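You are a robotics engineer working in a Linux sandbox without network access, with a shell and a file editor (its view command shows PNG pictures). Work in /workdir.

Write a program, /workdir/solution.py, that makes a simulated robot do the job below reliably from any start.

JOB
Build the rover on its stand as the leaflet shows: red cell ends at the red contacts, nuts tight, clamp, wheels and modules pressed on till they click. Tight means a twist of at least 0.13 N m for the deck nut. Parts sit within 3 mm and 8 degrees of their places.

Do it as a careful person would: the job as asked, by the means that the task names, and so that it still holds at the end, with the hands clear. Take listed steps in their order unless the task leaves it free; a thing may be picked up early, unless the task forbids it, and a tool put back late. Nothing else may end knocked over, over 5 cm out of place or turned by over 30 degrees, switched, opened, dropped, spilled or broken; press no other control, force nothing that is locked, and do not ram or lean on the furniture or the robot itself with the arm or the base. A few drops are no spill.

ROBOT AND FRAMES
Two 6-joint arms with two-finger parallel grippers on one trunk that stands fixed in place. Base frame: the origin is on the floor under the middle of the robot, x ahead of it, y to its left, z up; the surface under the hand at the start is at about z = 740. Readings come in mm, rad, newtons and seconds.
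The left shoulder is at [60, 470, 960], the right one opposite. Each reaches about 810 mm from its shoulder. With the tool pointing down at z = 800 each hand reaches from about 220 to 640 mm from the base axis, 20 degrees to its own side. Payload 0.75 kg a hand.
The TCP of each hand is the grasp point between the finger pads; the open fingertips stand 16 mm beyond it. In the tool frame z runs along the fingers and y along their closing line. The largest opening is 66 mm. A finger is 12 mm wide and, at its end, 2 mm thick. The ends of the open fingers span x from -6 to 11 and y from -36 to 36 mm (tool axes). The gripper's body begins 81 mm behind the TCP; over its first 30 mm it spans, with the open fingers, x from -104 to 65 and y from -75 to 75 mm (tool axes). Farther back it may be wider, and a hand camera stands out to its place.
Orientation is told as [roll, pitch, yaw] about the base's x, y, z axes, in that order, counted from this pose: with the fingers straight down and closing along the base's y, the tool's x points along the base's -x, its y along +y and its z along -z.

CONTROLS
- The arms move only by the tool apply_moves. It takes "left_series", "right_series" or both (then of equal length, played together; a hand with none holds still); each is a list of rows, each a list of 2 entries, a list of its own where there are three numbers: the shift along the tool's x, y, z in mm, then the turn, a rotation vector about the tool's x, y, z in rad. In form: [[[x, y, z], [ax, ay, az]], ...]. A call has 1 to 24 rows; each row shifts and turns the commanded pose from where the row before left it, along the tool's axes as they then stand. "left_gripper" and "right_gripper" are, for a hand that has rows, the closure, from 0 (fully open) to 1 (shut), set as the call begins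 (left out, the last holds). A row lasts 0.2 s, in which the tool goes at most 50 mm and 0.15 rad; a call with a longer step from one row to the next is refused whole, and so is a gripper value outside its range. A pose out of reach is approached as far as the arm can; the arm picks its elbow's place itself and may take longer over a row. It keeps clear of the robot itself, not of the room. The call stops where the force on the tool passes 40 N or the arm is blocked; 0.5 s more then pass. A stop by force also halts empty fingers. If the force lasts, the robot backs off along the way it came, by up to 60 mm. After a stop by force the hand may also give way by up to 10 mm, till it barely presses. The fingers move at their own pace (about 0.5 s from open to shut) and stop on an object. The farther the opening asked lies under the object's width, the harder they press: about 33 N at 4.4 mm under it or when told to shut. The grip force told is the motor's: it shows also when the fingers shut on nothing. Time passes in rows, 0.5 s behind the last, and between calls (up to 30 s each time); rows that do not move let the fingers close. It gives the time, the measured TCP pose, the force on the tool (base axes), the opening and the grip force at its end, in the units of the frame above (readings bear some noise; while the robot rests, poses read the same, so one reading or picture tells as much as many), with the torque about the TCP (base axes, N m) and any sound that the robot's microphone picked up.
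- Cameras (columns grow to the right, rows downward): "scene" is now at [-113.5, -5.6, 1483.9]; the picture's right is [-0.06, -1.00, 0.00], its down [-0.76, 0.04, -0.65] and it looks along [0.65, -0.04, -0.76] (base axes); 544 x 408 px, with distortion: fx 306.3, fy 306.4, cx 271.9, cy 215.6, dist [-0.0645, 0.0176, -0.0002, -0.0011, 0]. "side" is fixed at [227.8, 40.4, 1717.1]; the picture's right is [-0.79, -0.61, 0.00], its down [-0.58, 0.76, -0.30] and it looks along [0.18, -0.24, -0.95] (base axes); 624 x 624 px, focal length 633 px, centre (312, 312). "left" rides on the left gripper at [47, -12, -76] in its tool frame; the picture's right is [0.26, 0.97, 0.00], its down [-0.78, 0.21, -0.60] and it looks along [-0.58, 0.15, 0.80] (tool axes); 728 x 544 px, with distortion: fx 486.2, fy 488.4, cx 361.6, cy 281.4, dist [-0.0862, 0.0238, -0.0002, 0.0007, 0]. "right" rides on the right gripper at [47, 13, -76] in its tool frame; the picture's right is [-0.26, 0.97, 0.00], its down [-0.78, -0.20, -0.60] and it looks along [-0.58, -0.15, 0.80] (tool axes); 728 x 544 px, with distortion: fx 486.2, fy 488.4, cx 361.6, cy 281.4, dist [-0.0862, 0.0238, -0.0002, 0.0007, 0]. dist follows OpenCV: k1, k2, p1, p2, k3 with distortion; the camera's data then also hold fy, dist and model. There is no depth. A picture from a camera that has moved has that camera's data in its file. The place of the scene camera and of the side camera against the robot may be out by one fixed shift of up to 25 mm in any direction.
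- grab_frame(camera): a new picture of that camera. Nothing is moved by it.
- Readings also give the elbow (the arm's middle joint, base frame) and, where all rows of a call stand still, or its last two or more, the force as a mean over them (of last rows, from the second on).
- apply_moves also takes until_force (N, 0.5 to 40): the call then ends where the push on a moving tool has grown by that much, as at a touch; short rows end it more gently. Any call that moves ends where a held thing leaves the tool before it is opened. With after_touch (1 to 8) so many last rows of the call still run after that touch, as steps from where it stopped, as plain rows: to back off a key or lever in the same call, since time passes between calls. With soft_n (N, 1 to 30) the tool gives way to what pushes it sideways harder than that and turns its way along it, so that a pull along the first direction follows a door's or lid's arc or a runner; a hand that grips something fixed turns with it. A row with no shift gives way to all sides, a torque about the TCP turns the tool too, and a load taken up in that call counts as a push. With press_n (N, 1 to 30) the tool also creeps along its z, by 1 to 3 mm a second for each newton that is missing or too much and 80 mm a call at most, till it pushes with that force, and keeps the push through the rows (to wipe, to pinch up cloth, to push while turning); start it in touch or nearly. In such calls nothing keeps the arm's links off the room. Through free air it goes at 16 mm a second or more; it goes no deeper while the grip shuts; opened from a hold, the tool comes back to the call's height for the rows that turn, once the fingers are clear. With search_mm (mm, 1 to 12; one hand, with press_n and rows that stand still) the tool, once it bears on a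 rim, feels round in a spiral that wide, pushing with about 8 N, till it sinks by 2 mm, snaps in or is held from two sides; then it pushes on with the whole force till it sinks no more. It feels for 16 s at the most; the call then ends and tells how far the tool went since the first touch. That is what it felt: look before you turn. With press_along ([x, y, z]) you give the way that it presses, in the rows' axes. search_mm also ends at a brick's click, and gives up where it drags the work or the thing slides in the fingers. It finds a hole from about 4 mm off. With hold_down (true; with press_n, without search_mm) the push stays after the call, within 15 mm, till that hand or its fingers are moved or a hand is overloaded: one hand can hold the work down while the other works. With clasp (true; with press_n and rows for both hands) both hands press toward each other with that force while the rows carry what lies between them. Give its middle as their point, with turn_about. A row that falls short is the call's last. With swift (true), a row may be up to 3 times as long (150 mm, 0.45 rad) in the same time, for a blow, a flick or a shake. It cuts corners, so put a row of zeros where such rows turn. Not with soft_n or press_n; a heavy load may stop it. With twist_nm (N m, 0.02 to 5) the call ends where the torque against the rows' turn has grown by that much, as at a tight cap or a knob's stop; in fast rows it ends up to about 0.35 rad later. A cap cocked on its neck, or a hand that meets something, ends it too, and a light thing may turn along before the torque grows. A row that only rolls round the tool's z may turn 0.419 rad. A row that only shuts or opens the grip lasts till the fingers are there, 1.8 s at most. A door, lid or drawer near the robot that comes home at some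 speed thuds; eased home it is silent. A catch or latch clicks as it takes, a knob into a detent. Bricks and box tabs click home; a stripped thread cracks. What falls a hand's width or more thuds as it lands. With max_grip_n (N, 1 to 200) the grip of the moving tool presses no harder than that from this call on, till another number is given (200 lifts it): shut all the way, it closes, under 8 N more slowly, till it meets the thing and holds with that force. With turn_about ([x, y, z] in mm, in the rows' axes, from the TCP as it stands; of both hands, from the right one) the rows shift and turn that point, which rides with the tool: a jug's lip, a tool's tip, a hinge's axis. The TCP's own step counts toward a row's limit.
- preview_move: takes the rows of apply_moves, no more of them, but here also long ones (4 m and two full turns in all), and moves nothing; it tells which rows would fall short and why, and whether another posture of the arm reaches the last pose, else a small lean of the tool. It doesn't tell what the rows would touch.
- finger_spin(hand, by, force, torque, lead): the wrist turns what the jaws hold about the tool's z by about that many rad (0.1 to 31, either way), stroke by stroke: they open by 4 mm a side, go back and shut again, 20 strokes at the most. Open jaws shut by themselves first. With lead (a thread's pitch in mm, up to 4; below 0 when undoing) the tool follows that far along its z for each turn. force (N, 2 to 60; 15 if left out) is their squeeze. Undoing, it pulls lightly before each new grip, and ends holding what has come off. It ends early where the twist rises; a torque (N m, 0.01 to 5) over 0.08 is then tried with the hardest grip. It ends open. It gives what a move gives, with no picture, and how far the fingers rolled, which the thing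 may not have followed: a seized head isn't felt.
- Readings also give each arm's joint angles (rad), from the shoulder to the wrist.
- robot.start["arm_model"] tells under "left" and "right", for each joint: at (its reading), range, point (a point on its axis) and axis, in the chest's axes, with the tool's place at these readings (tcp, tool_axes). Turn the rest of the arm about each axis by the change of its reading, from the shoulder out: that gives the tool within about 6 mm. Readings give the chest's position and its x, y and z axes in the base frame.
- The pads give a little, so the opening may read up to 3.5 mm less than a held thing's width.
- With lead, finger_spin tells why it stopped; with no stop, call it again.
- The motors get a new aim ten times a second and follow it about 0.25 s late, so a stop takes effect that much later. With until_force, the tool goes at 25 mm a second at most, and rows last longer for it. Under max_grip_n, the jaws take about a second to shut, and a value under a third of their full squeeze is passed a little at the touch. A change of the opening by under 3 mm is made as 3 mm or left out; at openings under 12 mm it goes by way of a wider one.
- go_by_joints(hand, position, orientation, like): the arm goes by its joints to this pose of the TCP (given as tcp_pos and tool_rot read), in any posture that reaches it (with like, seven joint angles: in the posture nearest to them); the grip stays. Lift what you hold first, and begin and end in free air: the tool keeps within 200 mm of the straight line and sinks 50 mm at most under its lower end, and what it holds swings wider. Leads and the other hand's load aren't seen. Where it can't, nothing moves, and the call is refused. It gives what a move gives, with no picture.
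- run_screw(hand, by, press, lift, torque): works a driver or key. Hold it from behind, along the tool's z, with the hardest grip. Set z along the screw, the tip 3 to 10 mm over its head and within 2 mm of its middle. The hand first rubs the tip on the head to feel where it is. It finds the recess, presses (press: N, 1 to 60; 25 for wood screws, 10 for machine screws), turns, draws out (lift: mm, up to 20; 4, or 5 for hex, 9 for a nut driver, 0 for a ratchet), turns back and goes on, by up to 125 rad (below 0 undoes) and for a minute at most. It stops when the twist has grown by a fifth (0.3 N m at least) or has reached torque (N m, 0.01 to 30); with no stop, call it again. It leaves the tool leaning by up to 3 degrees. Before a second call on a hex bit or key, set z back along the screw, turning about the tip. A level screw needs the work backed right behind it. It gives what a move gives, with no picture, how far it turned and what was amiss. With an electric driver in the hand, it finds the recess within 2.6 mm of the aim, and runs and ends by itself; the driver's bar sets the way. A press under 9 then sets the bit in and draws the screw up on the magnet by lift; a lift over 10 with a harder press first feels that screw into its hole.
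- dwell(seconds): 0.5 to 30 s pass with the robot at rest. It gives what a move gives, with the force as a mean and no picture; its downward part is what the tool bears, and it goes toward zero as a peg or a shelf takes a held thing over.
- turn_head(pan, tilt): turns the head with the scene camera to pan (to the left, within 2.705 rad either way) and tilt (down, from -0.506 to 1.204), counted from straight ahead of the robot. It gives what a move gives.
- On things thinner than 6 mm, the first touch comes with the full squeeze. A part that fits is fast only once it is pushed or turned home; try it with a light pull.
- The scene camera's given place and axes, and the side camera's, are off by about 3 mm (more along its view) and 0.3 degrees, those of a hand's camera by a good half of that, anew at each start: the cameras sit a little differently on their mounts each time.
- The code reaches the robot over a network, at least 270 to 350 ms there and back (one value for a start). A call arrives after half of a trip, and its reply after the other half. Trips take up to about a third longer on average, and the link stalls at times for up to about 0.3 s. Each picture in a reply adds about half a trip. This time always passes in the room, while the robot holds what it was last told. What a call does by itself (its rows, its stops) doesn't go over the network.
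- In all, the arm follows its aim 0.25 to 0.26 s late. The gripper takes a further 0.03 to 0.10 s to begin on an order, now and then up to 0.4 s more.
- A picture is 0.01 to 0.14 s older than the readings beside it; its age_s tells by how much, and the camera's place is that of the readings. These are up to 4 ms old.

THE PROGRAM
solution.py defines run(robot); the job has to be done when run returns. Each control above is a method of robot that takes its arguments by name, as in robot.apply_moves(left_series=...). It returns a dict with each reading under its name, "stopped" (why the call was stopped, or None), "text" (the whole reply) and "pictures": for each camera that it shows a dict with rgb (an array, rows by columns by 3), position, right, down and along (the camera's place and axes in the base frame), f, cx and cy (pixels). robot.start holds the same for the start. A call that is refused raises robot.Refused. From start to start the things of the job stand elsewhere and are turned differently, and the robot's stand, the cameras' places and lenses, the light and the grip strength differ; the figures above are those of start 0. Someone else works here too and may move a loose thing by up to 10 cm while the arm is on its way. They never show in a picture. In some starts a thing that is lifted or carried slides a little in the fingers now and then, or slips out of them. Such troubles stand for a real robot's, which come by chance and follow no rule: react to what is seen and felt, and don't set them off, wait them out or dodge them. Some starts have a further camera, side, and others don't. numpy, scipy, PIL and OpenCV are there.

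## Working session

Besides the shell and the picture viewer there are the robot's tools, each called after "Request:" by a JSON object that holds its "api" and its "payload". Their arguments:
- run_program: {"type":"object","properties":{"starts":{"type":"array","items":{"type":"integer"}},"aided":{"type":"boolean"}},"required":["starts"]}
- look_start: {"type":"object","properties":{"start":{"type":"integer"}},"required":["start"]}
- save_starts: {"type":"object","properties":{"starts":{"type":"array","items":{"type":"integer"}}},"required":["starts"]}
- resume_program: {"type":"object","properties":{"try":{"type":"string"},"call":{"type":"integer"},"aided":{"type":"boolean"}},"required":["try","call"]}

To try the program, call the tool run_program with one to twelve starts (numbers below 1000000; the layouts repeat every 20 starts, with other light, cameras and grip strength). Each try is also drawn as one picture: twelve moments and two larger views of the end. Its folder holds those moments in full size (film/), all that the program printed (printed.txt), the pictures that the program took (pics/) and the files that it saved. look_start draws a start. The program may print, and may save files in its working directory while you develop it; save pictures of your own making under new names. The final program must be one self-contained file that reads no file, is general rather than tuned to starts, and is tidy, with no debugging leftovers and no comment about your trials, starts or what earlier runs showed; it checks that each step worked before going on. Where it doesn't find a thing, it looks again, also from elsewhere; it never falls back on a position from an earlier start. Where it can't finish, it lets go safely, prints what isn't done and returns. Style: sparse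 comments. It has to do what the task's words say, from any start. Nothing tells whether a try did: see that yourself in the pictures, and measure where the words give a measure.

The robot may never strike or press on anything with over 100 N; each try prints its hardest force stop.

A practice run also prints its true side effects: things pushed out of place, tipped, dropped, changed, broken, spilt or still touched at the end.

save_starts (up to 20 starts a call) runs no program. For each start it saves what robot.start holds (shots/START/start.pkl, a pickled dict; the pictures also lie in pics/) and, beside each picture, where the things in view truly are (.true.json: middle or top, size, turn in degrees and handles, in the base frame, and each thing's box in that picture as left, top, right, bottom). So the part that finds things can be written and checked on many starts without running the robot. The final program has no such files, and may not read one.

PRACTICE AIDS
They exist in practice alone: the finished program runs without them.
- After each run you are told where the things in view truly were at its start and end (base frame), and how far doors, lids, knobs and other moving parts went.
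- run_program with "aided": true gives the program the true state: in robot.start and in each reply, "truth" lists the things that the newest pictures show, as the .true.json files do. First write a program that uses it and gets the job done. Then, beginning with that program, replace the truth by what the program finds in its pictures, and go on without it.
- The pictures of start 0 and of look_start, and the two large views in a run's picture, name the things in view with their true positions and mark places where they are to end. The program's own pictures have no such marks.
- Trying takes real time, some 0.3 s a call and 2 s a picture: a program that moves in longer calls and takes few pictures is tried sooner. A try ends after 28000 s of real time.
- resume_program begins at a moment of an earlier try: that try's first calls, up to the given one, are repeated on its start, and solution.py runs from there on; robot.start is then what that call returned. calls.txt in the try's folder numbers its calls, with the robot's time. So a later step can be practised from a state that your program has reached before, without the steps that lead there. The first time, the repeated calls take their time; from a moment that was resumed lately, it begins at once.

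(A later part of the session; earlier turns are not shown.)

```bash
cd /workdir && cat src/g_plan.py
```

```text
# ---------------------------------------------------------------- planning

PAD_X = 3.3
FINGER = np.array([[-81, -20, 20, 16, 36], [-60, -26, 33, 6, 29], [-45, -22, 27, 4.5, 24], [0, -7.5, 13.7, 0, 7.8],
                   [16, -2.4, 9, 0, 2]])
PALM = [((-21, 21), (-76, 76), (-112, -79)), ((-36, 32), (-36, 36), (-150, -104)), ((45, 65), (-23, 23), (-92, -73)),
        ((-114, -62), (-23, 23), (-143, -102)), ((-32, 32), (-32, 32), (-235, -150))]
DEPTHS = {6: 0., 10: .1, 13: .6, 15: 1.6}
HEADROOM = np.array([0, 1.2, 3, 4, 6, 12])
REGRASP, STRIDE = 4., PI / 28
Move = namedtuple('Move', 'hand grasp twist start end final')


def spaced(low, high, pitch):
    return np.linspace(low, high, int(np.ceil((high - low) / pitch)) + 1)


@lru_cache(maxsize=None)
def gripper(inner, outer):
    """Points on the gripper while it opens from one width to another, and the relief layer that each is tried on."""
    rows = []
    for z in (16, 13, 10, 6, 2, -2, -7, -12, -20, -28, -36, -45, -53, -60, -70, -80):
        x0, x1, y0, y1 = (np.interp(z, FINGER[:, 0], column) for column in FINGER.T[1:])
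        rows += [(x, side * y, z, 1 if z > -15 else 3) for x in spaced(x0, x1, 3.2 if z > -15 else 11)
                 for y in (y0 + inner / 2, y1 + outer / 2) for side in BOTH]
    for spans in PALM:
        P = np.array(list(itertools.product(*[spaced(*s, 22) for s in spans])))
        rows += [(*p, 4) for p in P[((P == P.min(0)) | (P == P.max(0))).sum(1) > 1]]
    rows = np.array(rows, np.float32)
    return rows[:, :3], rows[:, 3].astype(int)


@lru_cache(maxsize=None)
def jaws(width):
    """The ends of the two fingers, as stacks of boxes."""
    solids = []
    for z, side in itertools.product(range(-42, 16, 4), BOTH):
        x0, x1, y0, y1 = (np.interp(z, FINGER[:, 0], column) for column in FINGER.T[1:])
        solids += box((x0, x1), (side * (y0 + width / 2), side * (y1 + width / 2)), around(z, 2), BLACK)
    return Shape(solids)


def carried(tools, P):
    return P @ tools[:, :3, :3].transpose(0, 2, 1).astype(np.float32) + tools[:, None, :3, 3].astype(np.float32)


def crowding(relief, tools, inner, outer, roomy=0):
    """How deep the gripper, with its margins, dips into things at each tool pose; negative where it is clear."""
    P, layer = gripper(round(inner), round(outer))
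    dips = [np.zeros(0)]
    for first in range(0, len(tools), 500):
        X = carried(tools[first:first + 500], P)
        dips.append((relief.under(X, layer + roomy) + HEADROOM[layer + roomy] - X[..., 2]).max(1))
    return np.concatenate(dips)


def strain(hand, tools, spare=.03):
    """How awkward tool poses are for an arm; infinite out of its reach."""
    q, far = hand.arm.joints(inv(hand.base) @ tools)
    q = q - hand.bend(hand.arm.q)
    margin = np.minimum(q - LOW, HIGH - q)
    bent = q[:, 2] - CRANK
    cost = 1.5 * (np.maximum(.95 - bent, 0) / .4) ** 2 + .6 * (np.maximum(1 - margin / .25, 0) ** 2).sum(1)
    return np.where((margin.min(1) > spare) & (bent > .36 + 3 * spare) & (far > 250), cost, np.inf)


def sight(hand, tools):
    """The line from the camera to the fingertips."""
    return tools[..., :3, :3] @ unit(10 * EZ - hand.mount[:3, 3])


def gape(width, twist):
    """The least opening for a part that lies askew to the fingers by a twist."""
    return min(width + 5 + (5 + 44 * abs(twist) if twist else 0), WIDEST)


class Grasps:
    """All the ways to hold a kind of part: tool poses in its frame."""

    def __init__(self, kind):
        scene, rows = Scene([(kind.shape, np.eye(4))]), []
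        for n, (middle, closing, width) in enumerate(kind.pinches):
            tried = [(swing(EY, closing) @ rz(flip) @ ry(a), depth)
                     for flip in (0, PI) for a in np.arange(36) * PI / 18 for depth in DEPTHS]
            poses = np.array([pose(middle - R @ [PAD_X, 0, depth], R) for R, depth in tried])
            P, layer = gripper(round(width + 2), round(width + 6))
            gaps = [scene.distance(X, 5.) - 1.5 * (layer - 1) - .3 for X in carried(poses, P).astype(float)]
            rows += [(T, n, width, DEPTHS[depth]) for T, gap, (_, depth) in zip(poses, gaps, tried) if gap.min() > 0]
        self.poses, self.pinch, self.width, self.cost = (np.array(c) for c in zip(*rows))
        self.kind, self.middle = kind, np.array([kind.pinches[n][0] for n in self.pinch], float)
        self.weak = np.where(self.pinch < kind.firm, 0, np.inf)

    def costs(self, hand, T, relief=None, lift=30 * EZ, twist=0.):
        """The cost of each grasp on a part at T, and the like pose of the part that it is least for.

        Without a relief the part is taken to lie in the open. With a twist the fingers turn it as they close.
        """
        alike = self.kind.alike(T)
        a, g = np.nonzero(alike[:, 2, :3] @ self.poses[:, :3, 2].T < -.42)
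        pivots = alike[a, :3, 3] + np.einsum('nij,nj->ni', alike[a, :3, :3], self.middle[g])
        tools = spun(alike[a] @ self.poses[g], twist, pivots)
        cost = strain(hand, tools)
        for part in (.3, .6, 1) if twist else ():
            swept = carried(spun(alike[a], twist * part, pivots), self.kind.shape.points[::6])
            cost[(relief.under(swept, 2) > swept[..., 2] + 1.5).any(1)] = np.inf
        keep = cost < np.inf
        a, g, tools, cost = a[keep], g[keep], tools[keep], cost[keep]
        raised = tools.copy()
        raised[:, :3, 3] += lift
        cost = np.maximum(cost, .6 * strain(hand, raised)) + .5 * np.arccos(-tools[:, 2, 2].clip(-1, 1)) ** 2
        cost += np.arccos(-sight(hand, tools)[:, 2].clip(-1, 1)) ** 2 + 1.5 * tools[:, 2, 1] ** 2
        for width in np.unique(self.width[g]):
            k = np.flatnonzero((self.width[g] == width) & (cost < np.inf))
            if relief is None:
                P, layer = gripper(round(width), round(width + 6))
                rim = np.union1d(ConvexHull(P).vertices, np.flatnonzero(P[:, 2] == 16))
                low = (tools[k, 2, :3] @ P[rim].T + tools[k, 2, 3:] - HEADROOM[layer[rim]]).min(1)
                cost[k[low < apply(T, self.kind.shape.hull)[:, 2].min()]] = np.inf
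            else:
                clear = crowding(relief, tools[k], width, gape(width, twist)) < 0
                cost[k[~clear]] = np.inf
                cost[k[clear]] += np.clip(crowding(relief, tools[k[clear]], width, width + 9, 1) / 4, 0, 1)
        table = np.full((len(alike), len(self.poses)), np.inf)
        table[a, g] = cost
        return table.min(0), alike[table.argmin(0)]


grasps_of = lru_cache(maxsize=None)(Grasps)


def parking_spots(relief, kind, handy_for, most=7):
    """Empty spots of the mat, well apart, that lie near all of some points."""
    P = np.array([(x, y, 0.) for x in np.arange(-121, 120, 8) for y in np.arange(-336, 337, 8)])
    ring = np.array([(r * np.cos(a), r * np.sin(a), 0) for r in spaced(0, min(kind.size, 30), 6) for a in np.arange(24) * PI / 12])
    P = P[np.all([np.abs(relief.under(P[:, None] + ring, layer)).max(1) < .5 for layer in (0, 2)], 0)]
    cost = np.max([norm(P - point) for point in handy_for], 0)
    cost += relief.under(P[:, None] + unit(ring) * (kind.size + 20), 3).mean(1) * 4
    spots = []
    while len(spots) < most and (cost < np.inf).any():
        spots.append(P[cost.argmin()])
        cost = np.where(norm(P - spots[-1]) < 50 + 12 * len(spots), np.inf, cost)
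    return spots


def laid(relief, kind, spot, turns):
    """The poses, of some turns, in which a part lies on a spot of the mat with room all round it."""
    poses = [relief.dropped(kind.shape, pose(spot, R)) for R in turns]
    return [T for T in poses if max(np.abs(relief.under(apply(T, kind.shape.points), k)).max() for k in (0, 3)) < .5]


def plan_carry(hands, relief, kind, start, goal, lift, shunned=()):
    """The first move of the cheapest chain of grasps that takes a part to its goal.

    The clamp, being slender, may be taken askew where it can't be taken otherwise.
    """
    grasps = grasps_of(kind)

    def row(T, *more):
        costs, poses = zip(*[grasps.costs(hand, T, *more) for hand in hands])
        return np.concatenate(costs), np.concatenate(poses)
    own = np.tile(grasps.cost, len(hands))
    last, goals = row(goal, relief, lift)
    last += np.tile(grasps.weak, len(hands))
    twists = np.array([0, .25, -.25, .45, -.45, .65, -.65, .85, -.85] if kind is CLAMP else [0.])
    first, starts = (np.array(c) for c in zip(*[row(start, relief, 30 * EZ, twist) for twist in twists]))
    first += (4 * (twists != 0) + 3 * np.abs(twists))[:, None]
    twists, starts, first = twists[first.argmin(0)], starts[first.argmin(0), np.arange(len(own))], first.min(0) + own
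    turns = (starts @ np.tile(grasps.poses, (len(hands), 1, 1)))[:, :3, :3]
    for tool in shunned:
        first += 2 * np.exp(6 * ((turns * tool[:3, :3]).sum((1, 2)) - 3))
    if max(first.min(), last.min()) == np.inf:
        return None
    stops, fees = [], []
    if (first + last).min() > first.min() + last.min() + REGRASP + 1:
        spots = parking_spots(relief, kind, [hand.shoulder for hand in hands])
        for spot, (n, rest) in itertools.product(spots, enumerate(kind.rests)):
            yaws = np.arange(1 if kind.round and abs(rest[2]) > .99 else 18) * PI / 9
            stops += laid(relief, kind, spot, [rz(yaw) @ swing(rest, EZ) for yaw in yaws])
            fees += [REGRASP + .7 * n] * (len(stops) - len(fees))
    table, checked = np.array([row(T)[0] for T in stops]).reshape(len(stops), len(own)), {}
    while True:
        onward, stop_for, next_grasp = last, np.full(len(own), -1), None
        for _ in range(3 * bool(stops)):
            next_grasp = (table + own + onward).argmin(1)
            through = table + ((table + own + onward).min(1) + fees)[:, None]
            stop_for = np.where(through.min(0) < last, through.argmin(0), -1)
            onward = np.minimum(through.min(0), last)
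        k = (first + onward).argmin()
        if (first + onward)[k] == np.inf:
            return None
        chain = [stop_for[k]]
        while chain[-1] >= 0 and len(chain) < 4:
            chain.append(stop_for[next_grasp[chain[-1]]])
        fresh = [s for s in chain if s >= 0 and s not in checked]
        if not fresh:
            break
        for s in fresh:
            table[s], checked[s] = row(stops[s], relief)
    hand, g = divmod(k, len(grasps.poses))
    plan_carry.note = (first + onward)[k], len(chain) - 1
    return Move(hands[hand], g, twists[k], starts[k], goals[k] if chain[0] < 0 else checked[chain[0]][k], chain[0] < 0)


def plan_stroke(hands, relief, centre):
    """The hand, and the tool poses about a nut's centre, of the best clockwise stroke."""
    options, count = [], round(2 * PI / STRIDE)
    for hand, tilt, side, dip in itertools.product(hands, np.arange(0, 1.15, .1), BOTH, (4.2, 2.3)):
        R = ry(side * tilt) @ DOWN
        grip = pose((2.4 * np.sin(tilt) - dip) * EZ - R @ [PAD_X - side * min(11 * tilt, PAD_X), 0, 16], R)
        tools = np.array([pose(centre, rz(-a)) @ grip for a in np.arange(count) * STRIDE])
        cost = strain(hand, tools)
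        cost[crowding(relief, tools, 22, 29) > 0] = np.inf
        q = hand.arm.joints(inv(hand.base) @ tools)[0]
        open_ = (cost < np.inf) & (np.abs(q - np.roll(q, 1, 0)).max(1) < .45)
        for first in np.flatnonzero(open_ & ~np.roll(open_, 1)):
            k = (first + np.arange(np.argmin(np.roll(open_, -first)))) % count
            if len(k) > 3:
                options.append((2.5 / (len(k) - 1) / STRIDE + 2 * tilt + .3 * cost[k].mean() - .1 * side - .3 * dip, hand,
                                pose(-centre) @ tools[k]))
    if not options:
        raise Trouble('no way to turn a nut')
    return min(options, key=lambda o: o[0])[1:]


LOOKS = np.array([rz(lean) @ ry(tilt) @ rz(roll - lean) @ DOWN for tilt in np.arange(5) * .22
                  for lean in np.arange(16 if tilt else 1) * PI / 8 for roll in np.arange(12) * PI / 6])


def plan_look(hands, relief, point, distance, along=-EZ):
    """The hand and the tool pose that show a point best from a distance."""
    options = []
    for hand in hands:
        tools = np.tile(np.eye(4), (len(LOOKS), 1, 1))
        aim = apply(hand.mount, np.array([0, .07, 1]) * distance)
        tools[:, :3, :3], tools[:, :3, 3] = LOOKS, point - LOOKS @ aim
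        cost = strain(hand, tools) + 5 * np.arccos((LOOKS @ hand.mount[:3, 2] @ unit(along)).clip(-1, 1)) ** 2
        cost += .15 * np.abs(hand.arm.joints(inv(hand.base) @ tools)[0] - hand.arm.q).max(1)
        k = np.flatnonzero(cost < np.inf)
        cost[k[crowding(relief, tools[k], WIDEST, WIDEST, 1) > -15]] = np.inf
        options.append((cost.min(), hand, tools[cost.argmin()]))
    cost, hand, tool = min(options, key=lambda o: o[0])
    if cost == np.inf:
        raise Trouble('no pose to look from')
    return hand, tool


def plan_route(hand, relief, goal):
    """Joint angles to pass on the way to a tool pose, clear of everything."""
    def raised(T, height):
        inward = unit((hand.shoulder - T[:3, 3]) * [1, 1, 0])
        tools = np.array([shifted(T, height * EZ + pull * inward) for pull in (0, .3 * height, .7 * height, height)])
        return [hand.joints(T) for T in tools[strain(hand, tools) < np.inf][:1]] if height else []

    def dip(path):
        q = np.vstack([np.linspace(a, b, 2 + int(np.abs(b - a) @ LEVER / 18)) for a, b in zip(path, path[1:])])
        tools = np.array([hand.tool(k) for k in q])
        dips = np.array([crowding(relief, tools, hand.arm.width, hand.arm.width, roomy) for roomy in (0, 1)])
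        if hand.load:
            X = carried(tools, apply(hand.grip, hand.load.kind.shape.points[::4]))
            dips = np.maximum(dips, [(relief.under(X, layer) - X[..., 2]).max(1) for layer in (0, 3)])
        from_ends = [norm(tools[:, :3, 3] - tools[k, :3, 3]) + 60 * norm(q - q[k]) for k in (0, -1)]
        allowed = np.max([np.maximum(dips[:, [k]] + 1.5 - .25 * d, -14) for k, d in zip((0, -1), from_ends)], 0)
        return (dips - allowed).max()
    here, end, tried = hand.tool(), hand.joints(goal), []
    for up, down in sorted(itertools.product((0, 35, 80, 150), repeat=2), key=sum):
        path = [*raised(here, up), *raised(goal, down), end]
        tried.append((dip([hand.arm.q, *path]), path))
        if tried[-1][0] < 0:
            return path
    for via in (hand.idle, (hand.idle + end) / 2):
        path = [*raised(here, 80), via, *raised(goal, 80), end]
        tried.append((dip([hand.arm.q, *path]), path))
    depth, path = min(tried, key=lambda t: t[0])
    if depth > 10:
        raise Trouble('no clear way for the arm')
    return path
```

```bash
cd /workdir && cat src/e_kit.py; cat sub.py; cat o.sh; cat build.py
```

```text
# ---------------------------------------------------------------- the kit

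GREY, GREEN, BLUE, RED, BLACK = (147, 149, 152), (83, 121, 102), (58, 88, 140), (188, 64, 60), (40, 40, 42)
WHITE, GOLD, STEEL, CREAM = (215, 213, 208), (200, 165, 80), (215, 215, 210), (222, 220, 212)
YELLOW, ORANGE, BRASS, PURPLE = (222, 182, 55), (225, 150, 58), (200, 165, 90), (85, 60, 130)
BOARD, NAVY, SLATE, DARK, CHIP = (55, 110, 77), (25, 45, 55), (45, 75, 115), (52, 50, 51), (60, 61, 65)
BOTH = (-1, 1)
TABLE_Z, FLOOR_Z, MAT_X, MAT_Y = -8., 24.1, (-135.4, 133.4), 350.
STUDS = [(73.05, -34.), (73.05, 34.), (-73.05, -44.), (-73.05, 44.)]
CELL_SEATS = {-21.: -1, -57.: 1}
HOLDER = (19., -308.4)


def around(middle, half):
    return middle - half, middle + half


def disc(at, z, radius, colour):
    return rod(at, around(z, .04), radius, colour)


def socket(x, y, height, wall=2.):
    long_x = (x[0] - wall, x[1] + wall)
    return sum([box(long_x, (v, v + s * wall), (0, height), DARK) + box((u, u + s * wall), y, (0, height), DARK)
                for u, v, s in zip(x, y, BOTH)], [])


def stud(at, base):
    return rod(at, (53.7 - base, 65.3 - base), 2.45, STEEL) + rod(at, (65.3 - base, 67.2 - base), 1.3, STEEL)


def mat_solids():
    s = plate(MAT_X, around(0, MAT_Y), (TABLE_Z, 0), 10, GREY) + outline((-132.4, 130.1), around(0, 346.4), GOLD)
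    fields = [(85.8, 112.1, -220.1, -110.5), (72.9, 109.3, -330.3, -294.7), (-4.3, 64.1, -267.3, -201.6),
              (.9, 33.2, -336.5, -280.7), (-114.4, -32, -277.3, -193.4), (47, 123.2, 111.2, 189.2),
              (-120.4, -82.1, 258.5, 322.2), (-120.4, -82.1, 195.5, 235.2)]
    for side in BOTH:
        fields += [(-51.2, 21.2, *around(side * 146.2, 26)), (-115.2, -62.9, *around(side * 142.1, 19.9))]
        for way in BOTH:
            s += box(around(-89 + way * 19.1, 2.4), around(side * 142.2, 11), (0, 4), DARK)
            s += rod((30.1 + way * 21, -234.3 + side * 19), (0, 14), 2.2, (110, 110, 105))
            for x in (65.2, 105.2):
                s += box(around(x + way * 10.9, 2.3), around(150.2 + side * 24, 4), (0, 5.8), DARK)
    s += sum([box(around(x, 4), around(275, 39.5), (0, 12.2), DARK) for x in (-28.5, 70)], [])
    s += socket(around(HOLDER[0], 5), around(HOLDER[1], 11), 7, 3)
    return s + sum([outline(f[:2], f[2:], WHITE) for f in fields], [])


def chassis_solids():
    z = FLOOR_Z
    s = plate((-83, 83), (-55, 55), (20.1, z), 8.4, BLUE) + plate((38.05, 50.05), (-18, 18), (z, 45.3), 2, BLUE)
    for x in (1., 69.1):
        s += rod((x, 0), (z, 29), 2.6, STEEL) + disc((x, 0), z, 4.1, BLACK)
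    for at in STUDS:
        s += rod(at, (z, 53.7), 2.35, BLUE) + stud(at, 0)
    for g in BOTH:
        s += box((-5.4, -2.5), (g * 26.5, g * 53.7), (z, 32.4), BLUE)
        s += box((58.5, 61.5), (g * 26.5, g * 53.7), (z, 32.4), BLUE)
        s += box((-2.5, 58.5), (g * 26.5, g * 29.6), (z, 37), BLUE)
        s += box((-2.5, 58.5), (g * 50.4, g * 53.7), (z, 29.2), BLUE)
        s += rod((44.05, g * 12), (45.3, 52.5), 2.4, BLUE)
        for x, red in CELL_SEATS.items():
            s += box(around(x, 12), (g * 33.1, g * 36.2), (z, 38.9), RED if g == red else BLACK)
            for way in BOTH:
                s += box(around(x + way * 10.9, 1.3), (g * 19, g * 29), (z, 34.4), BLUE)
    return s


def deck_solids():
    s = plate((-83, 83), (-55, 55), (-2, 0), 8, BOARD) + box(around(45, 3.6), around(-42.2, 3.6), (0, 1), CHIP)
    s += rod((-1, 0), (0, 22.1), 7.8, NAVY) + disc((-1, 0), 22.1, 7, WHITE)
    s += rod((-9, -34), (0, 4.9), 10, DARK) + disc((-9, -34), 4.9, 7.4, BOARD)
    for x, y, half_x, half_y, height in ((54.5, 0, 2.9, 21.4, 4.3), (31.5, 0, 2.9, 25.4, 4.3), (1.5, 33, 2.9, 9.4, 4.3),
                                         (-19.5, 33, 2.9, 13.4, 4.3), (-61, 0, 4.4, 10.4, 5.8)):
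        s += socket(around(x, half_x), around(y, half_y), height)
    return s + sum([disc(at, 0, 3.1, DARK) for at in STUDS], [])


def module_solids(half_x, half_y, rows, long_row, short_row, colour):
    return (plate(around(0, half_x), around(0, half_y), (-1.5, 0), 1.5, colour)
            + box(around(-rows, 2.5), around(0, long_row), (-13.5, -1.5), DARK)
            + box(around(rows, 2.5), around(0, short_row), (-13.5, -1.5), DARK))


class Kind:
    """A sort of part. A round one has its axis along z.

    rests: the part's directions that can point up when it lies on the table; the usual ones first.
    pinches: middle, closing direction and width of each way to hold it; the weak ones only serve to carry it.
    flips: turns that leave it as it was.
    """

    def __init__(self, name, shape, colour, rests, pinches, flips=(), round_=False, weak=()):
        self.name, self.shape, self.colour, self.round = name, shape, colour, round_
        self.rests = [unit(np.array(r, float)) for r in rests]
        self.pinches, self.firm, self.flips = [*pinches, *weak], len(pinches), [np.eye(3), *flips]
        self.size, self.girth = norm(shape.hull).max(), np.median(np.ptp(shape.hull, axis=0))

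    def alike(self, T, spins=24):
        """The poses that put the part just where T does."""
        turns = [np.eye(3)]
        if self.round:
            level = heading(T[2, :2]) if norm(T[2, :2]) > .02 else -heading(T[:2, 0]) * np.sign(T[2, 2])
            turns = [rz(level + a) for a in np.arange(spins) * 2 * PI / spins]
        return np.array([T @ pose(R=R @ F) for R in turns for F in self.flips])

    def nearest(self, T, like):
        """The pose alike to T that is turned least from another."""
        poses = [T @ pose(R=F) for F in self.flips]
        if self.round:
            poses = [pose(P[:3, 3], swing(like[:3, 2], P[:3, 2]) @ like[:3, :3]) for P in poses]
        return max(poses, key=lambda P: np.trace(P[:3, :3].T @ like[:3, :3]))

    def levelled(self, T):
        """The pose turned the least so that the part can rest in it."""
        rest = max([F @ r for r in self.rests for F in self.flips], key=lambda r: r @ T[2, :3])
        if self.round and abs(rest[2]) < .99:
            rest = rz(heading(T[2, :2])) @ rest
        return pose(T[:3, 3], swing(T[:3, :3] @ rest, EZ) @ T[:3, :3])

    def off(self, T, goal):
        """Distance and angle between two poses of the part."""
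        d = change(self.nearest(goal, T), T)
        return norm(d[:3]), norm(d[3:])


MAT, CHASSIS = Shape(mat_solids()), Shape(chassis_solids())
STATION = Shape(mat_solids() + chassis_solids())
TABLE = Shape(box((-203, 600), (-900, 900), (-38, TABLE_Z), GREEN))
BENCH = Shape(mat_solids() + chassis_solids(), box((-200, 165), (-430, 430), (-20, TABLE_Z), GREEN))
STAND = Shape(box((-42, 77), (-45, 45), (0, 20), BLACK))
SURROUNDS = Shape([(BOX, np.array([165., 0, TABLE_Z]) + ry(.3) @ [80, 0, 170], ry(.3), np.array([80., 250, 170]), WHITE)]
                  + box((168, 330), (255, 600), (TABLE_Z, 45), DARK) + box((200, 330), (-600, -255), (TABLE_Z, 45), DARK))

BODY = Kind('chassis', CHASSIS, BLUE, [EZ], [((*at, 33), EX, 4.7) for at in STUDS[2:]])
MOTOR = Kind('motor', Shape(box((-26, 14), (-10, 10), (-11, 11), YELLOW) + rod((0, 0), (-17.3, -8), 4.9, YELLOW, 'y')
                            + rod((0, 0), (-27.8, -16), 3, WHITE, 'y'),
                            rod((0, 0), (-42.3, -26), 9.9, STEEL, 'x') + rod((0, 0), (-46.2, -42.3), 9.9, DARK, 'x'), 1.2),
             YELLOW, [EZ, -EZ, -EY], [((x, 0, z), EY, 20) for x in (-12, -2) for z in (-7.5, -5, 0, 5, 7.5)]
             + [((-18, 0, 0), EZ, 22)])
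WHEEL = Kind('wheel', Shape(rod((0, 0), (-8, 8), 25.9, DARK) + disc((0, 0), 8, 20, CREAM) + disc((0, 0), -8, 20, CREAM)
                            + disc((0, 0), 8.05, 4, GREY) + disc((0, 0), -8.05, 7, (235, 130, 85)), bevel=1.5),
             DARK, [EX, EZ, -EZ], [((0, 0, 0), EY, 51.5)], round_=True)
CELL = Kind('cell', Shape(rod((0, 0), (-32.3, 21), 9, ORANGE) + rod((0, 0), (21, 32.3), 9, RED)
                          + disc((0, 0), 32.3, 4.2, STEEL) + disc((0, 0), -32.3, 6.9, STEEL)),
            ORANGE, [EX, EZ, -EZ], [((0, 0, z), EY, 18) for z in (0, -8, 8)], round_=True)
CLAMP = Kind('clamp', Shape(plate((-7.05, 7.05), (-49.1, 49.1), (-5, 5), 3.4, CREAM)
                            + sum([disc((0, 12 * s), 5 * t, 2.9, DARK) for s in BOTH for t in BOTH], [])),
             CREAM, [EZ, EX], [((0, y, 0), EX, 14.1) for y in (0, -14, 14)] + [((0, 0, 0), EZ, 10)],
             [rx(PI), ry(PI), rz(PI)], weak=[((0, 34 * s, 0), EX, 14.1) for s in BOTH])
SPACER = Kind('spacer', Shape(rod((0, 0), (-17, 17), 6.5, BRASS) + sum([disc((0, 0), 17 * s, 3.3, (45, 30, 8)) for s in BOTH], [])),
              BRASS, [EZ, EX], [((0, 0, z), EY, 13) for z in (4, 10)], [rx(PI)], True)
NUT = Kind('nut', Shape(rod((0, 0), (-4.1, 4.1), 10.9, DARK) + rod((0, 0), (-8, -4.1), 6.5, DARK)
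                        + sum([disc((0, 0), z, 2.8, (42, 32, 12)) for z in (-8, 4.1)], []), bevel=1.),
           DARK, [EZ, -EZ, EX], [((0, 0, z), EY, 21.8) for z in (0, 2)], round_=True)
DECK = Kind('deck', Shape(deck_solids()), BOARD, [EZ], [((-1, 0, 13), rz(a)[:, 0], 15.8) for a in np.arange(12) * PI / 12])
CONTROLLER = Kind('controller', Shape(
    module_solids(14, 26, 11.5, 25, 21, PURPLE) + box((-3.7, 3.7), (17, 25), (0, 3.2), STEEL)
    + box((-6.4, 6.4), (-24, -14.2), (0, 2.5), STEEL) + box(around(0, 4.4), around(2, 4.4), (0, 1), CHIP, PI / 4)),
    PURPLE, [EZ, -EZ, EX, -EX], [((0, 0, -3.5), EX, 28), ((0, 0, -1), EY, 52)])
DRIVER = Kind('driver', Shape(module_solids(13, 14, 10.5, 13, 9, RED) + box((-6.4, 6.4), (-2.5, 10.5), (0, 8.3), DARK)
                              + rod((0, -9), (0, 7), 2.9, WHITE)),
              RED, [EZ, EX, -EX, EY, -EY, -EZ], [((0, 0, -3.5), EX, 26), ((0, 0, -1), EY, 28)])
SOUNDER = Kind('sounder', Shape(rod((0, 0), (-6, 6), 11, CREAM) + rod((0, 0), (-11.5, -5), 6.9, DARK)
                                + disc((0, 0), 6, 6, GOLD) + disc((0, 0), 6.05, 1.8, DARK), bevel=1.),
               CREAM, [EZ, EX, -EZ], [((0, 0, 0), EY, 22)], round_=True)
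RANGE = Kind('range sensor', Shape(turned(plate((-11, 11), (-22.5, 22.5), (-1.6, 0), 1.8, SLATE), ry(PI / 2))
                                   + box((-7.4, .6), (-10, 10), (-25, -11), DARK)
                                   + sum([rod((13 * s, 0), (-11, -1.6), 8, STEEL, 'x') for s in BOTH], [])),
             SLATE, [EX, -EX, EZ], [((-.8, 0, 2), EY, 45)])
def sub(f,a,b):
    f='/workdir/'+f; s=open(f).read(); assert s.count(a)==1,(f,a,s.count(a)); open(f,'w').write(s.replace(a,b))
def swap(f,start,end,new):
    f='/workdir/'+f; s=open(f).read(); i=s.index(start); j=s.index(end,i+1) if end else len(s); open(f,'w').write(s[:i]+new+s[j:])
#!/bin/sh
# o.sh RUN [extra grep -v patterns]
r=$1; shift
d=/workdir/runs/$r; [ -d $d ] || d=$(ls -d $d* | head -1)
cat $d/out.txt | grep -v -e review -e sides -e "   look" "$@" | sed 's/np.float64//g; s/array//g; s/  */ /g' | cut -c1-${W:-200}
import glob,sys
def source(extra=()):
    return ''.join(open(f).read() for f in sorted(glob.glob('/workdir/src/*.py'))+list(extra))
if __name__=='__main__':
    open('/workdir/solution.py','w').write(source(sys.argv[1:]).rstrip()+'\n')
```

```bash
cd /workdir && cat > tmp/yb.py <<'E'
import re,glob,sys,numpy as np
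for d in sorted(glob.glob('/workdir/runs/%s_*'%sys.argv[1])):
    hand=kind=None; Y={}
    H=[]
    for l in open(d+'/out.txt'):
        m=re.match(r'\s*\d+ plan (.*?) (left|right)',l)
        if m: kind,hand=m.groups()
        m=re.match(r'\s*\d+ load (\d+) ([\d.]+) ([\d.]+) \[(.*?)\]',l)
        if m and int(m[1])>50 and float(m[2])>.35: Y.setdefault(hand,[]).append([float(x) for x in m[4].split()])
        m=re.match(r'\s*\d+ seated (\w+) \(np.float64\(([-\d.e]+)\)',l)
        if m and kind=='nut': H.append(round(float(m[2]),1))
    print(d[-8:],*['%s n=%d %s sd %s'%(h[0],len(v),np.median(v,0)[:3].round(2),np.std(v,0)[:3].round(2)) for h,v in sorted(Y.items())],H)
E
python3 tmp/yb.py 030; sed -n 1,142p src/a_geom.py | grep -n "^def \|^class " ; sed -n '/^class Fit/,/^def rough/p' src/c_vision.py
```

```text
start100 l n=6 [0.48 0.39 0.04] sd [0.64 0.46 0.28] r n=41 [ 0.4  -1.1  -0.09] sd [0.41 0.4  0.29] [-0.0, 1.3, 0.4, 0.5]
start102 l n=5 [-0.18 -0.64 -0.08] sd [0.29 0.19 0.32] r n=16 [0.2  0.32 0.14] sd [0.41 0.16 0.3 ] []
start103 l n=14 [-0.05 -0.47 -0.02] sd [0.52 0.08 0.27] r n=10 [-0.37  0.3  -0.05] sd [0.41 0.2  0.34] [1.0, 0.9, 0.5, 1.9, 3.2]
start104 l n=4 [0.2  0.13 0.31] sd [0.14 0.02 0.23] r n=40 [0.18 0.04 0.04] sd [0.5  0.16 0.2 ] [0.4, -0.4, -0.3, 0.5]
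start106 l n=8 [1.29 0.17 0.3 ] sd [0.69 0.29 0.36] r n=28 [-0.53 -0.65  0.06] sd [0.28 0.16 0.26] [0.4, 0.7, 0.7]
start107 l n=20 [-0.62  0.75 -0.08] sd [0.59 0.19 0.36] r n=21 [ 0.33 -0.6   0.07] sd [0.52 0.17 0.32] [-0.4, -0.1, -0.5, -0.4]
start108 l n=7 [1.06 0.02 0.25] sd [0.58 0.18 0.32] r n=37 [-0.14 -0.84 -0.05] sd [0.71 0.15 0.36] [-0.0, -0.1, 0.3, -0.2]
start110 l n=12 [ 0.52 -0.76 -0.05] sd [0.44 0.13 0.22] r n=8 [0.48 0.61 0.21] sd [0.38 0.12 0.29] []
start113 l n=21 [-0.18 -0.68 -0.09] sd [0.45 0.2  0.3 ] r n=13 [-0.21  0.87  0.05] sd [0.62 0.12 0.29] [0.1, 2.0, 1.4, 0.2, 1.0]
start114 l n=18 [0.66 0.27 0.17] sd [0.58 0.13 0.17] r n=31 [ 0.1  -0.16  0.34] sd [0.5  0.19 0.23] [0.5, 0.5, 1.5, 0.8]
start115 l n=19 [ 1.01 -0.48  0.3 ] sd [0.33 0.23 0.35] r n=25 [-0.11  0.15 -0.15] sd [0.58 0.28 0.31] [-0.4, 2.0, 2.5, 0.4, 0.8, 0.4]
start118 l n=11 [0.8  0.01 0.34] sd [0.6  0.06 0.25] r n=8 [ 0.03 -0.47  0.42] sd [0.17 0.28 0.26] []
25:class Trouble(Exception):
29:class Stopped(Trouble):
35:def rx(a):
40:def ry(a):
45:def rz(a):
50:def pose(p=(0, 0, 0), R=None):
58:def inv(T):
62:def apply(T, P):
66:def shifted(T, d):
70:def spun(T, a, pivot):
77:def norm(v):
81:def unit(v):
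85:def wrap(a, period=2 * PI):
89:def rotation(v):
93:def rotvec(R):
97:def step(d):
102:def change(A, B):
108:def blend(A, B, f):
112:def adjoint(T):
118:def spread(shift, turn):
122:def sliding(shift, lever):
127:def heading(v):
131:def angle(a, b):
135:def swing(a, b):
class Fit:
    """Pose of a shape that agrees best with the pictures, starting from T with covariance cov (its own axes).

    The edge points together count for no more than `worth` independent ones.
    """
    NOISE = 1.6

    def __init__(self, shape, T, cov, views, others=(), tries=1200, most=900, worth=1e4):
        self.T, start = T, T
        stiff = np.linalg.inv(cov)
        self.info, self.count, self.score, self.share = np.zeros((6, 6)), 0, 0., 0.
        for first in (True, False, False):
            sets = [Edges(v, shape, self.T, others, 5, most) for v in views]
            J = np.vstack([e.J for e in sets])
            if len(J) < 8:
                return
            reach = int(np.clip(2.5 * np.sqrt(np.percentile(((J @ cov) * J).sum(1), 70)), 5, 36))
            if first and reach > 5:
                sets = [Edges(v, shape, self.T, others, reach, most) for v in views]
            offset, merit = np.vstack([e.offset for e in sets]), np.vstack([e.merit for e in sets])
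            before, excess = change(start, self.T), max(1, len(J) / worth)
            seeds = self._seeds(J, offset, merit, cov, reach, tries) if first else [np.zeros(6)]
            results = [self._settle(J, offset, merit, stiff * excess, before, d, first) for d in seeds]
            self.score, d, weight = max(results, key=lambda r: r[0])
            self.T = self.T @ step(d)
            self.info = J.T @ (J * weight[:, None]) / self.NOISE ** 2 / max(excess, len(J) / 120)
            self.count, self.share = len(J), weight.mean()
            if not first and np.percentile(np.abs(J @ d), 90) < 1:
                break

    @staticmethod
    def _seeds(J, offset, merit, cov, reach, tries):
        few = np.linspace(0, len(J) - 1, min(len(J), 300)).astype(int)
        grid = np.arange(-reach - 1, reach + 2)
        table = (merit[few, :, None] * np.exp(-.5 * ((grid - offset[few, :, None]) / (1 + reach / 10)) ** 2)).max(1)
        table[:, [0, -1]] = 0
        z = np.random.default_rng(0).normal(size=(tries, 6)) * np.linspace(0, 1.3, tries)[:, None] ** .3
        d = z @ np.linalg.cholesky(cov).T
        moved = J[few] @ d.T
        score = np.take_along_axis(table, np.clip(moved.round().astype(int) + reach + 1, 0, len(grid) - 1), 1).sum(0)
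        seeds = [np.zeros(6)]
        for _ in range(7):
            k = score.argmax()
            seeds.append(d[k])
            score[np.abs(moved - moved[:, k:k + 1]).mean(0) < 1 + reach / 12] = -1
        return seeds

    def _settle(self, J, offset, merit, stiff, before, d, wide):
        for width in (3.5, 2.8, 2.2, 1.7, 1.3, 1., 1.) if wide else (1.5, 1.2, 1., .9, .9):
            miss = offset - (J @ d)[:, None]
            like = merit / (1 + (miss / width) ** 2 / 2) ** 2
            pick = like.argmax(1)[:, None]
            weight, aim = np.take_along_axis(like, pick, 1)[:, 0], np.take_along_axis(offset, pick, 1)[:, 0]
            w = weight / (self.NOISE * width) ** 2
            d = np.linalg.solve(J.T @ (J * w[:, None]) + stiff, J.T @ (w * aim) - stiff @ before)
        return weight.sum() - (d + before) @ stiff @ (d + before) * .5, d, weight


def misfit(seen, expected, hue=.06, darker=.36, brighter=.2):
    """How badly tones agree with the expected ones."""
    d = seen - expected
    off = (d[..., 1] ** 2 + d[..., 2] ** 2) / (hue + .2 * norm(expected[..., 1:])) ** 2
    return np.log1p((off + (d[..., 0] / np.where(d[..., 0] < 0, darker, brighter)) ** 2) / 2)


def unlikeness(seen, rgb, white):
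    """Misfit of tones with a colour that may be paled by glare, or mirror the light if it is bright."""
    rgb = np.asarray(rgb, np.float32)
    plain, pale, mirror = (misfit(seen, tones(np.minimum(c, white)))
                           for c in (rgb, rgb + 34, rgb * np.where(rgb[..., :1] > 150, 2.3, .7)))
    return np.minimum(np.minimum(plain, 2.5), .15 + np.minimum(pale, mirror))


def skin(shape, T, eye, n=16):
    """Points of a placed shape that an eye sees, their colours, and the area that each stands for."""
    R = swing(EZ, T[:3, 3] - eye)
    X = (apply(T, shape.hull) - eye) @ R
    flat = X[:, :2] / np.maximum(X[:, 2:], 1)
    low, size = flat.min(0), np.ptp(flat, axis=0)
    grid = (np.indices((n, n)).reshape(2, -1).T + .5) / n * size + low
    rays = unit(np.c_[grid, np.ones(n * n)]) @ R.T
    scene = Scene([(shape, T)])
    reach, which, normal = scene.cast(eye, rays)
    met = which >= 0
    return ((eye + rays * reach[:, None])[met], shaded(scene, which, normal)[met],
            size.prod() * (norm(T[:3, 3] - eye) / n) ** 2)


def rough_fit(shape, cov, view):
```

```bash
cd /workdir && cat > tmp/snd.py <<'E'
import re,glob,sys,collections
C=collections.Counter()
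for r in sys.argv[1:]:
  for d in sorted(glob.glob('/workdir/runs/%s_*'%r)):
    kind=None
    for l in open(d+'/out.txt'):
        m=re.match(r'\s*\d+ plan (.*?) (left|right)',l)
        if m: kind=m[1]
        if '>>' in l: C[kind,re.sub(r'[\d.]+','#',l.split('>>')[1].strip())[:150]]+=1
for k,v in sorted(C.items(),key=str): print(v,k)
E
python3 tmp/snd.py 026 028 030
```

```text
1 ('cell', 'apply_moves stopped in row # (left hand): the held thing left the tool; the commanded pose is now the measured one []')
22 ('clamp', "apply_moves None ['heard: snap']")
9 ('controller', "apply_moves None ['heard: snap']")
1 ('deck', 'apply_moves stopped in row # (left hand): the held thing left the tool; the commanded pose is now the measured one []')
1 ('driver', "apply_moves None ['heard: pop']")
9 ('driver', "apply_moves None ['heard: snap']")
1 ('nut', 'apply_moves stopped in row # (left hand): the force on the tool passed its limit at # N (the readings are from after the stop); the commanded pose is ')
5 ('nut', 'apply_moves stopped in row # (left hand): the held thing left the tool; the commanded pose is now the measured one []')
12 ('nut', 'apply_moves stopped in row # (right hand): the force on the tool passed its limit at # N (the readings are from after the stop); the commanded pose is')
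1 ('nut', 'apply_moves stopped in row # (right hand): the held thing left the tool; the commanded pose is now the measured one []')
7 ('range sensor', "apply_moves None ['heard: snap']")
9 ('sounder', "apply_moves None ['heard: snap']")
5 ('spacer', 'apply_moves stopped in row # (right hand): the force on the tool passed its limit at # N (the readings are from after the stop); the commanded pose is')
2 ('spacer', 'apply_moves stopped in row # (right hand): the held thing left the tool; the commanded pose is now the measured one []')
32 ('wheel', "apply_moves None ['heard: snap']")
1 (None, "apply_moves None ['heard: thud, thud']")
```

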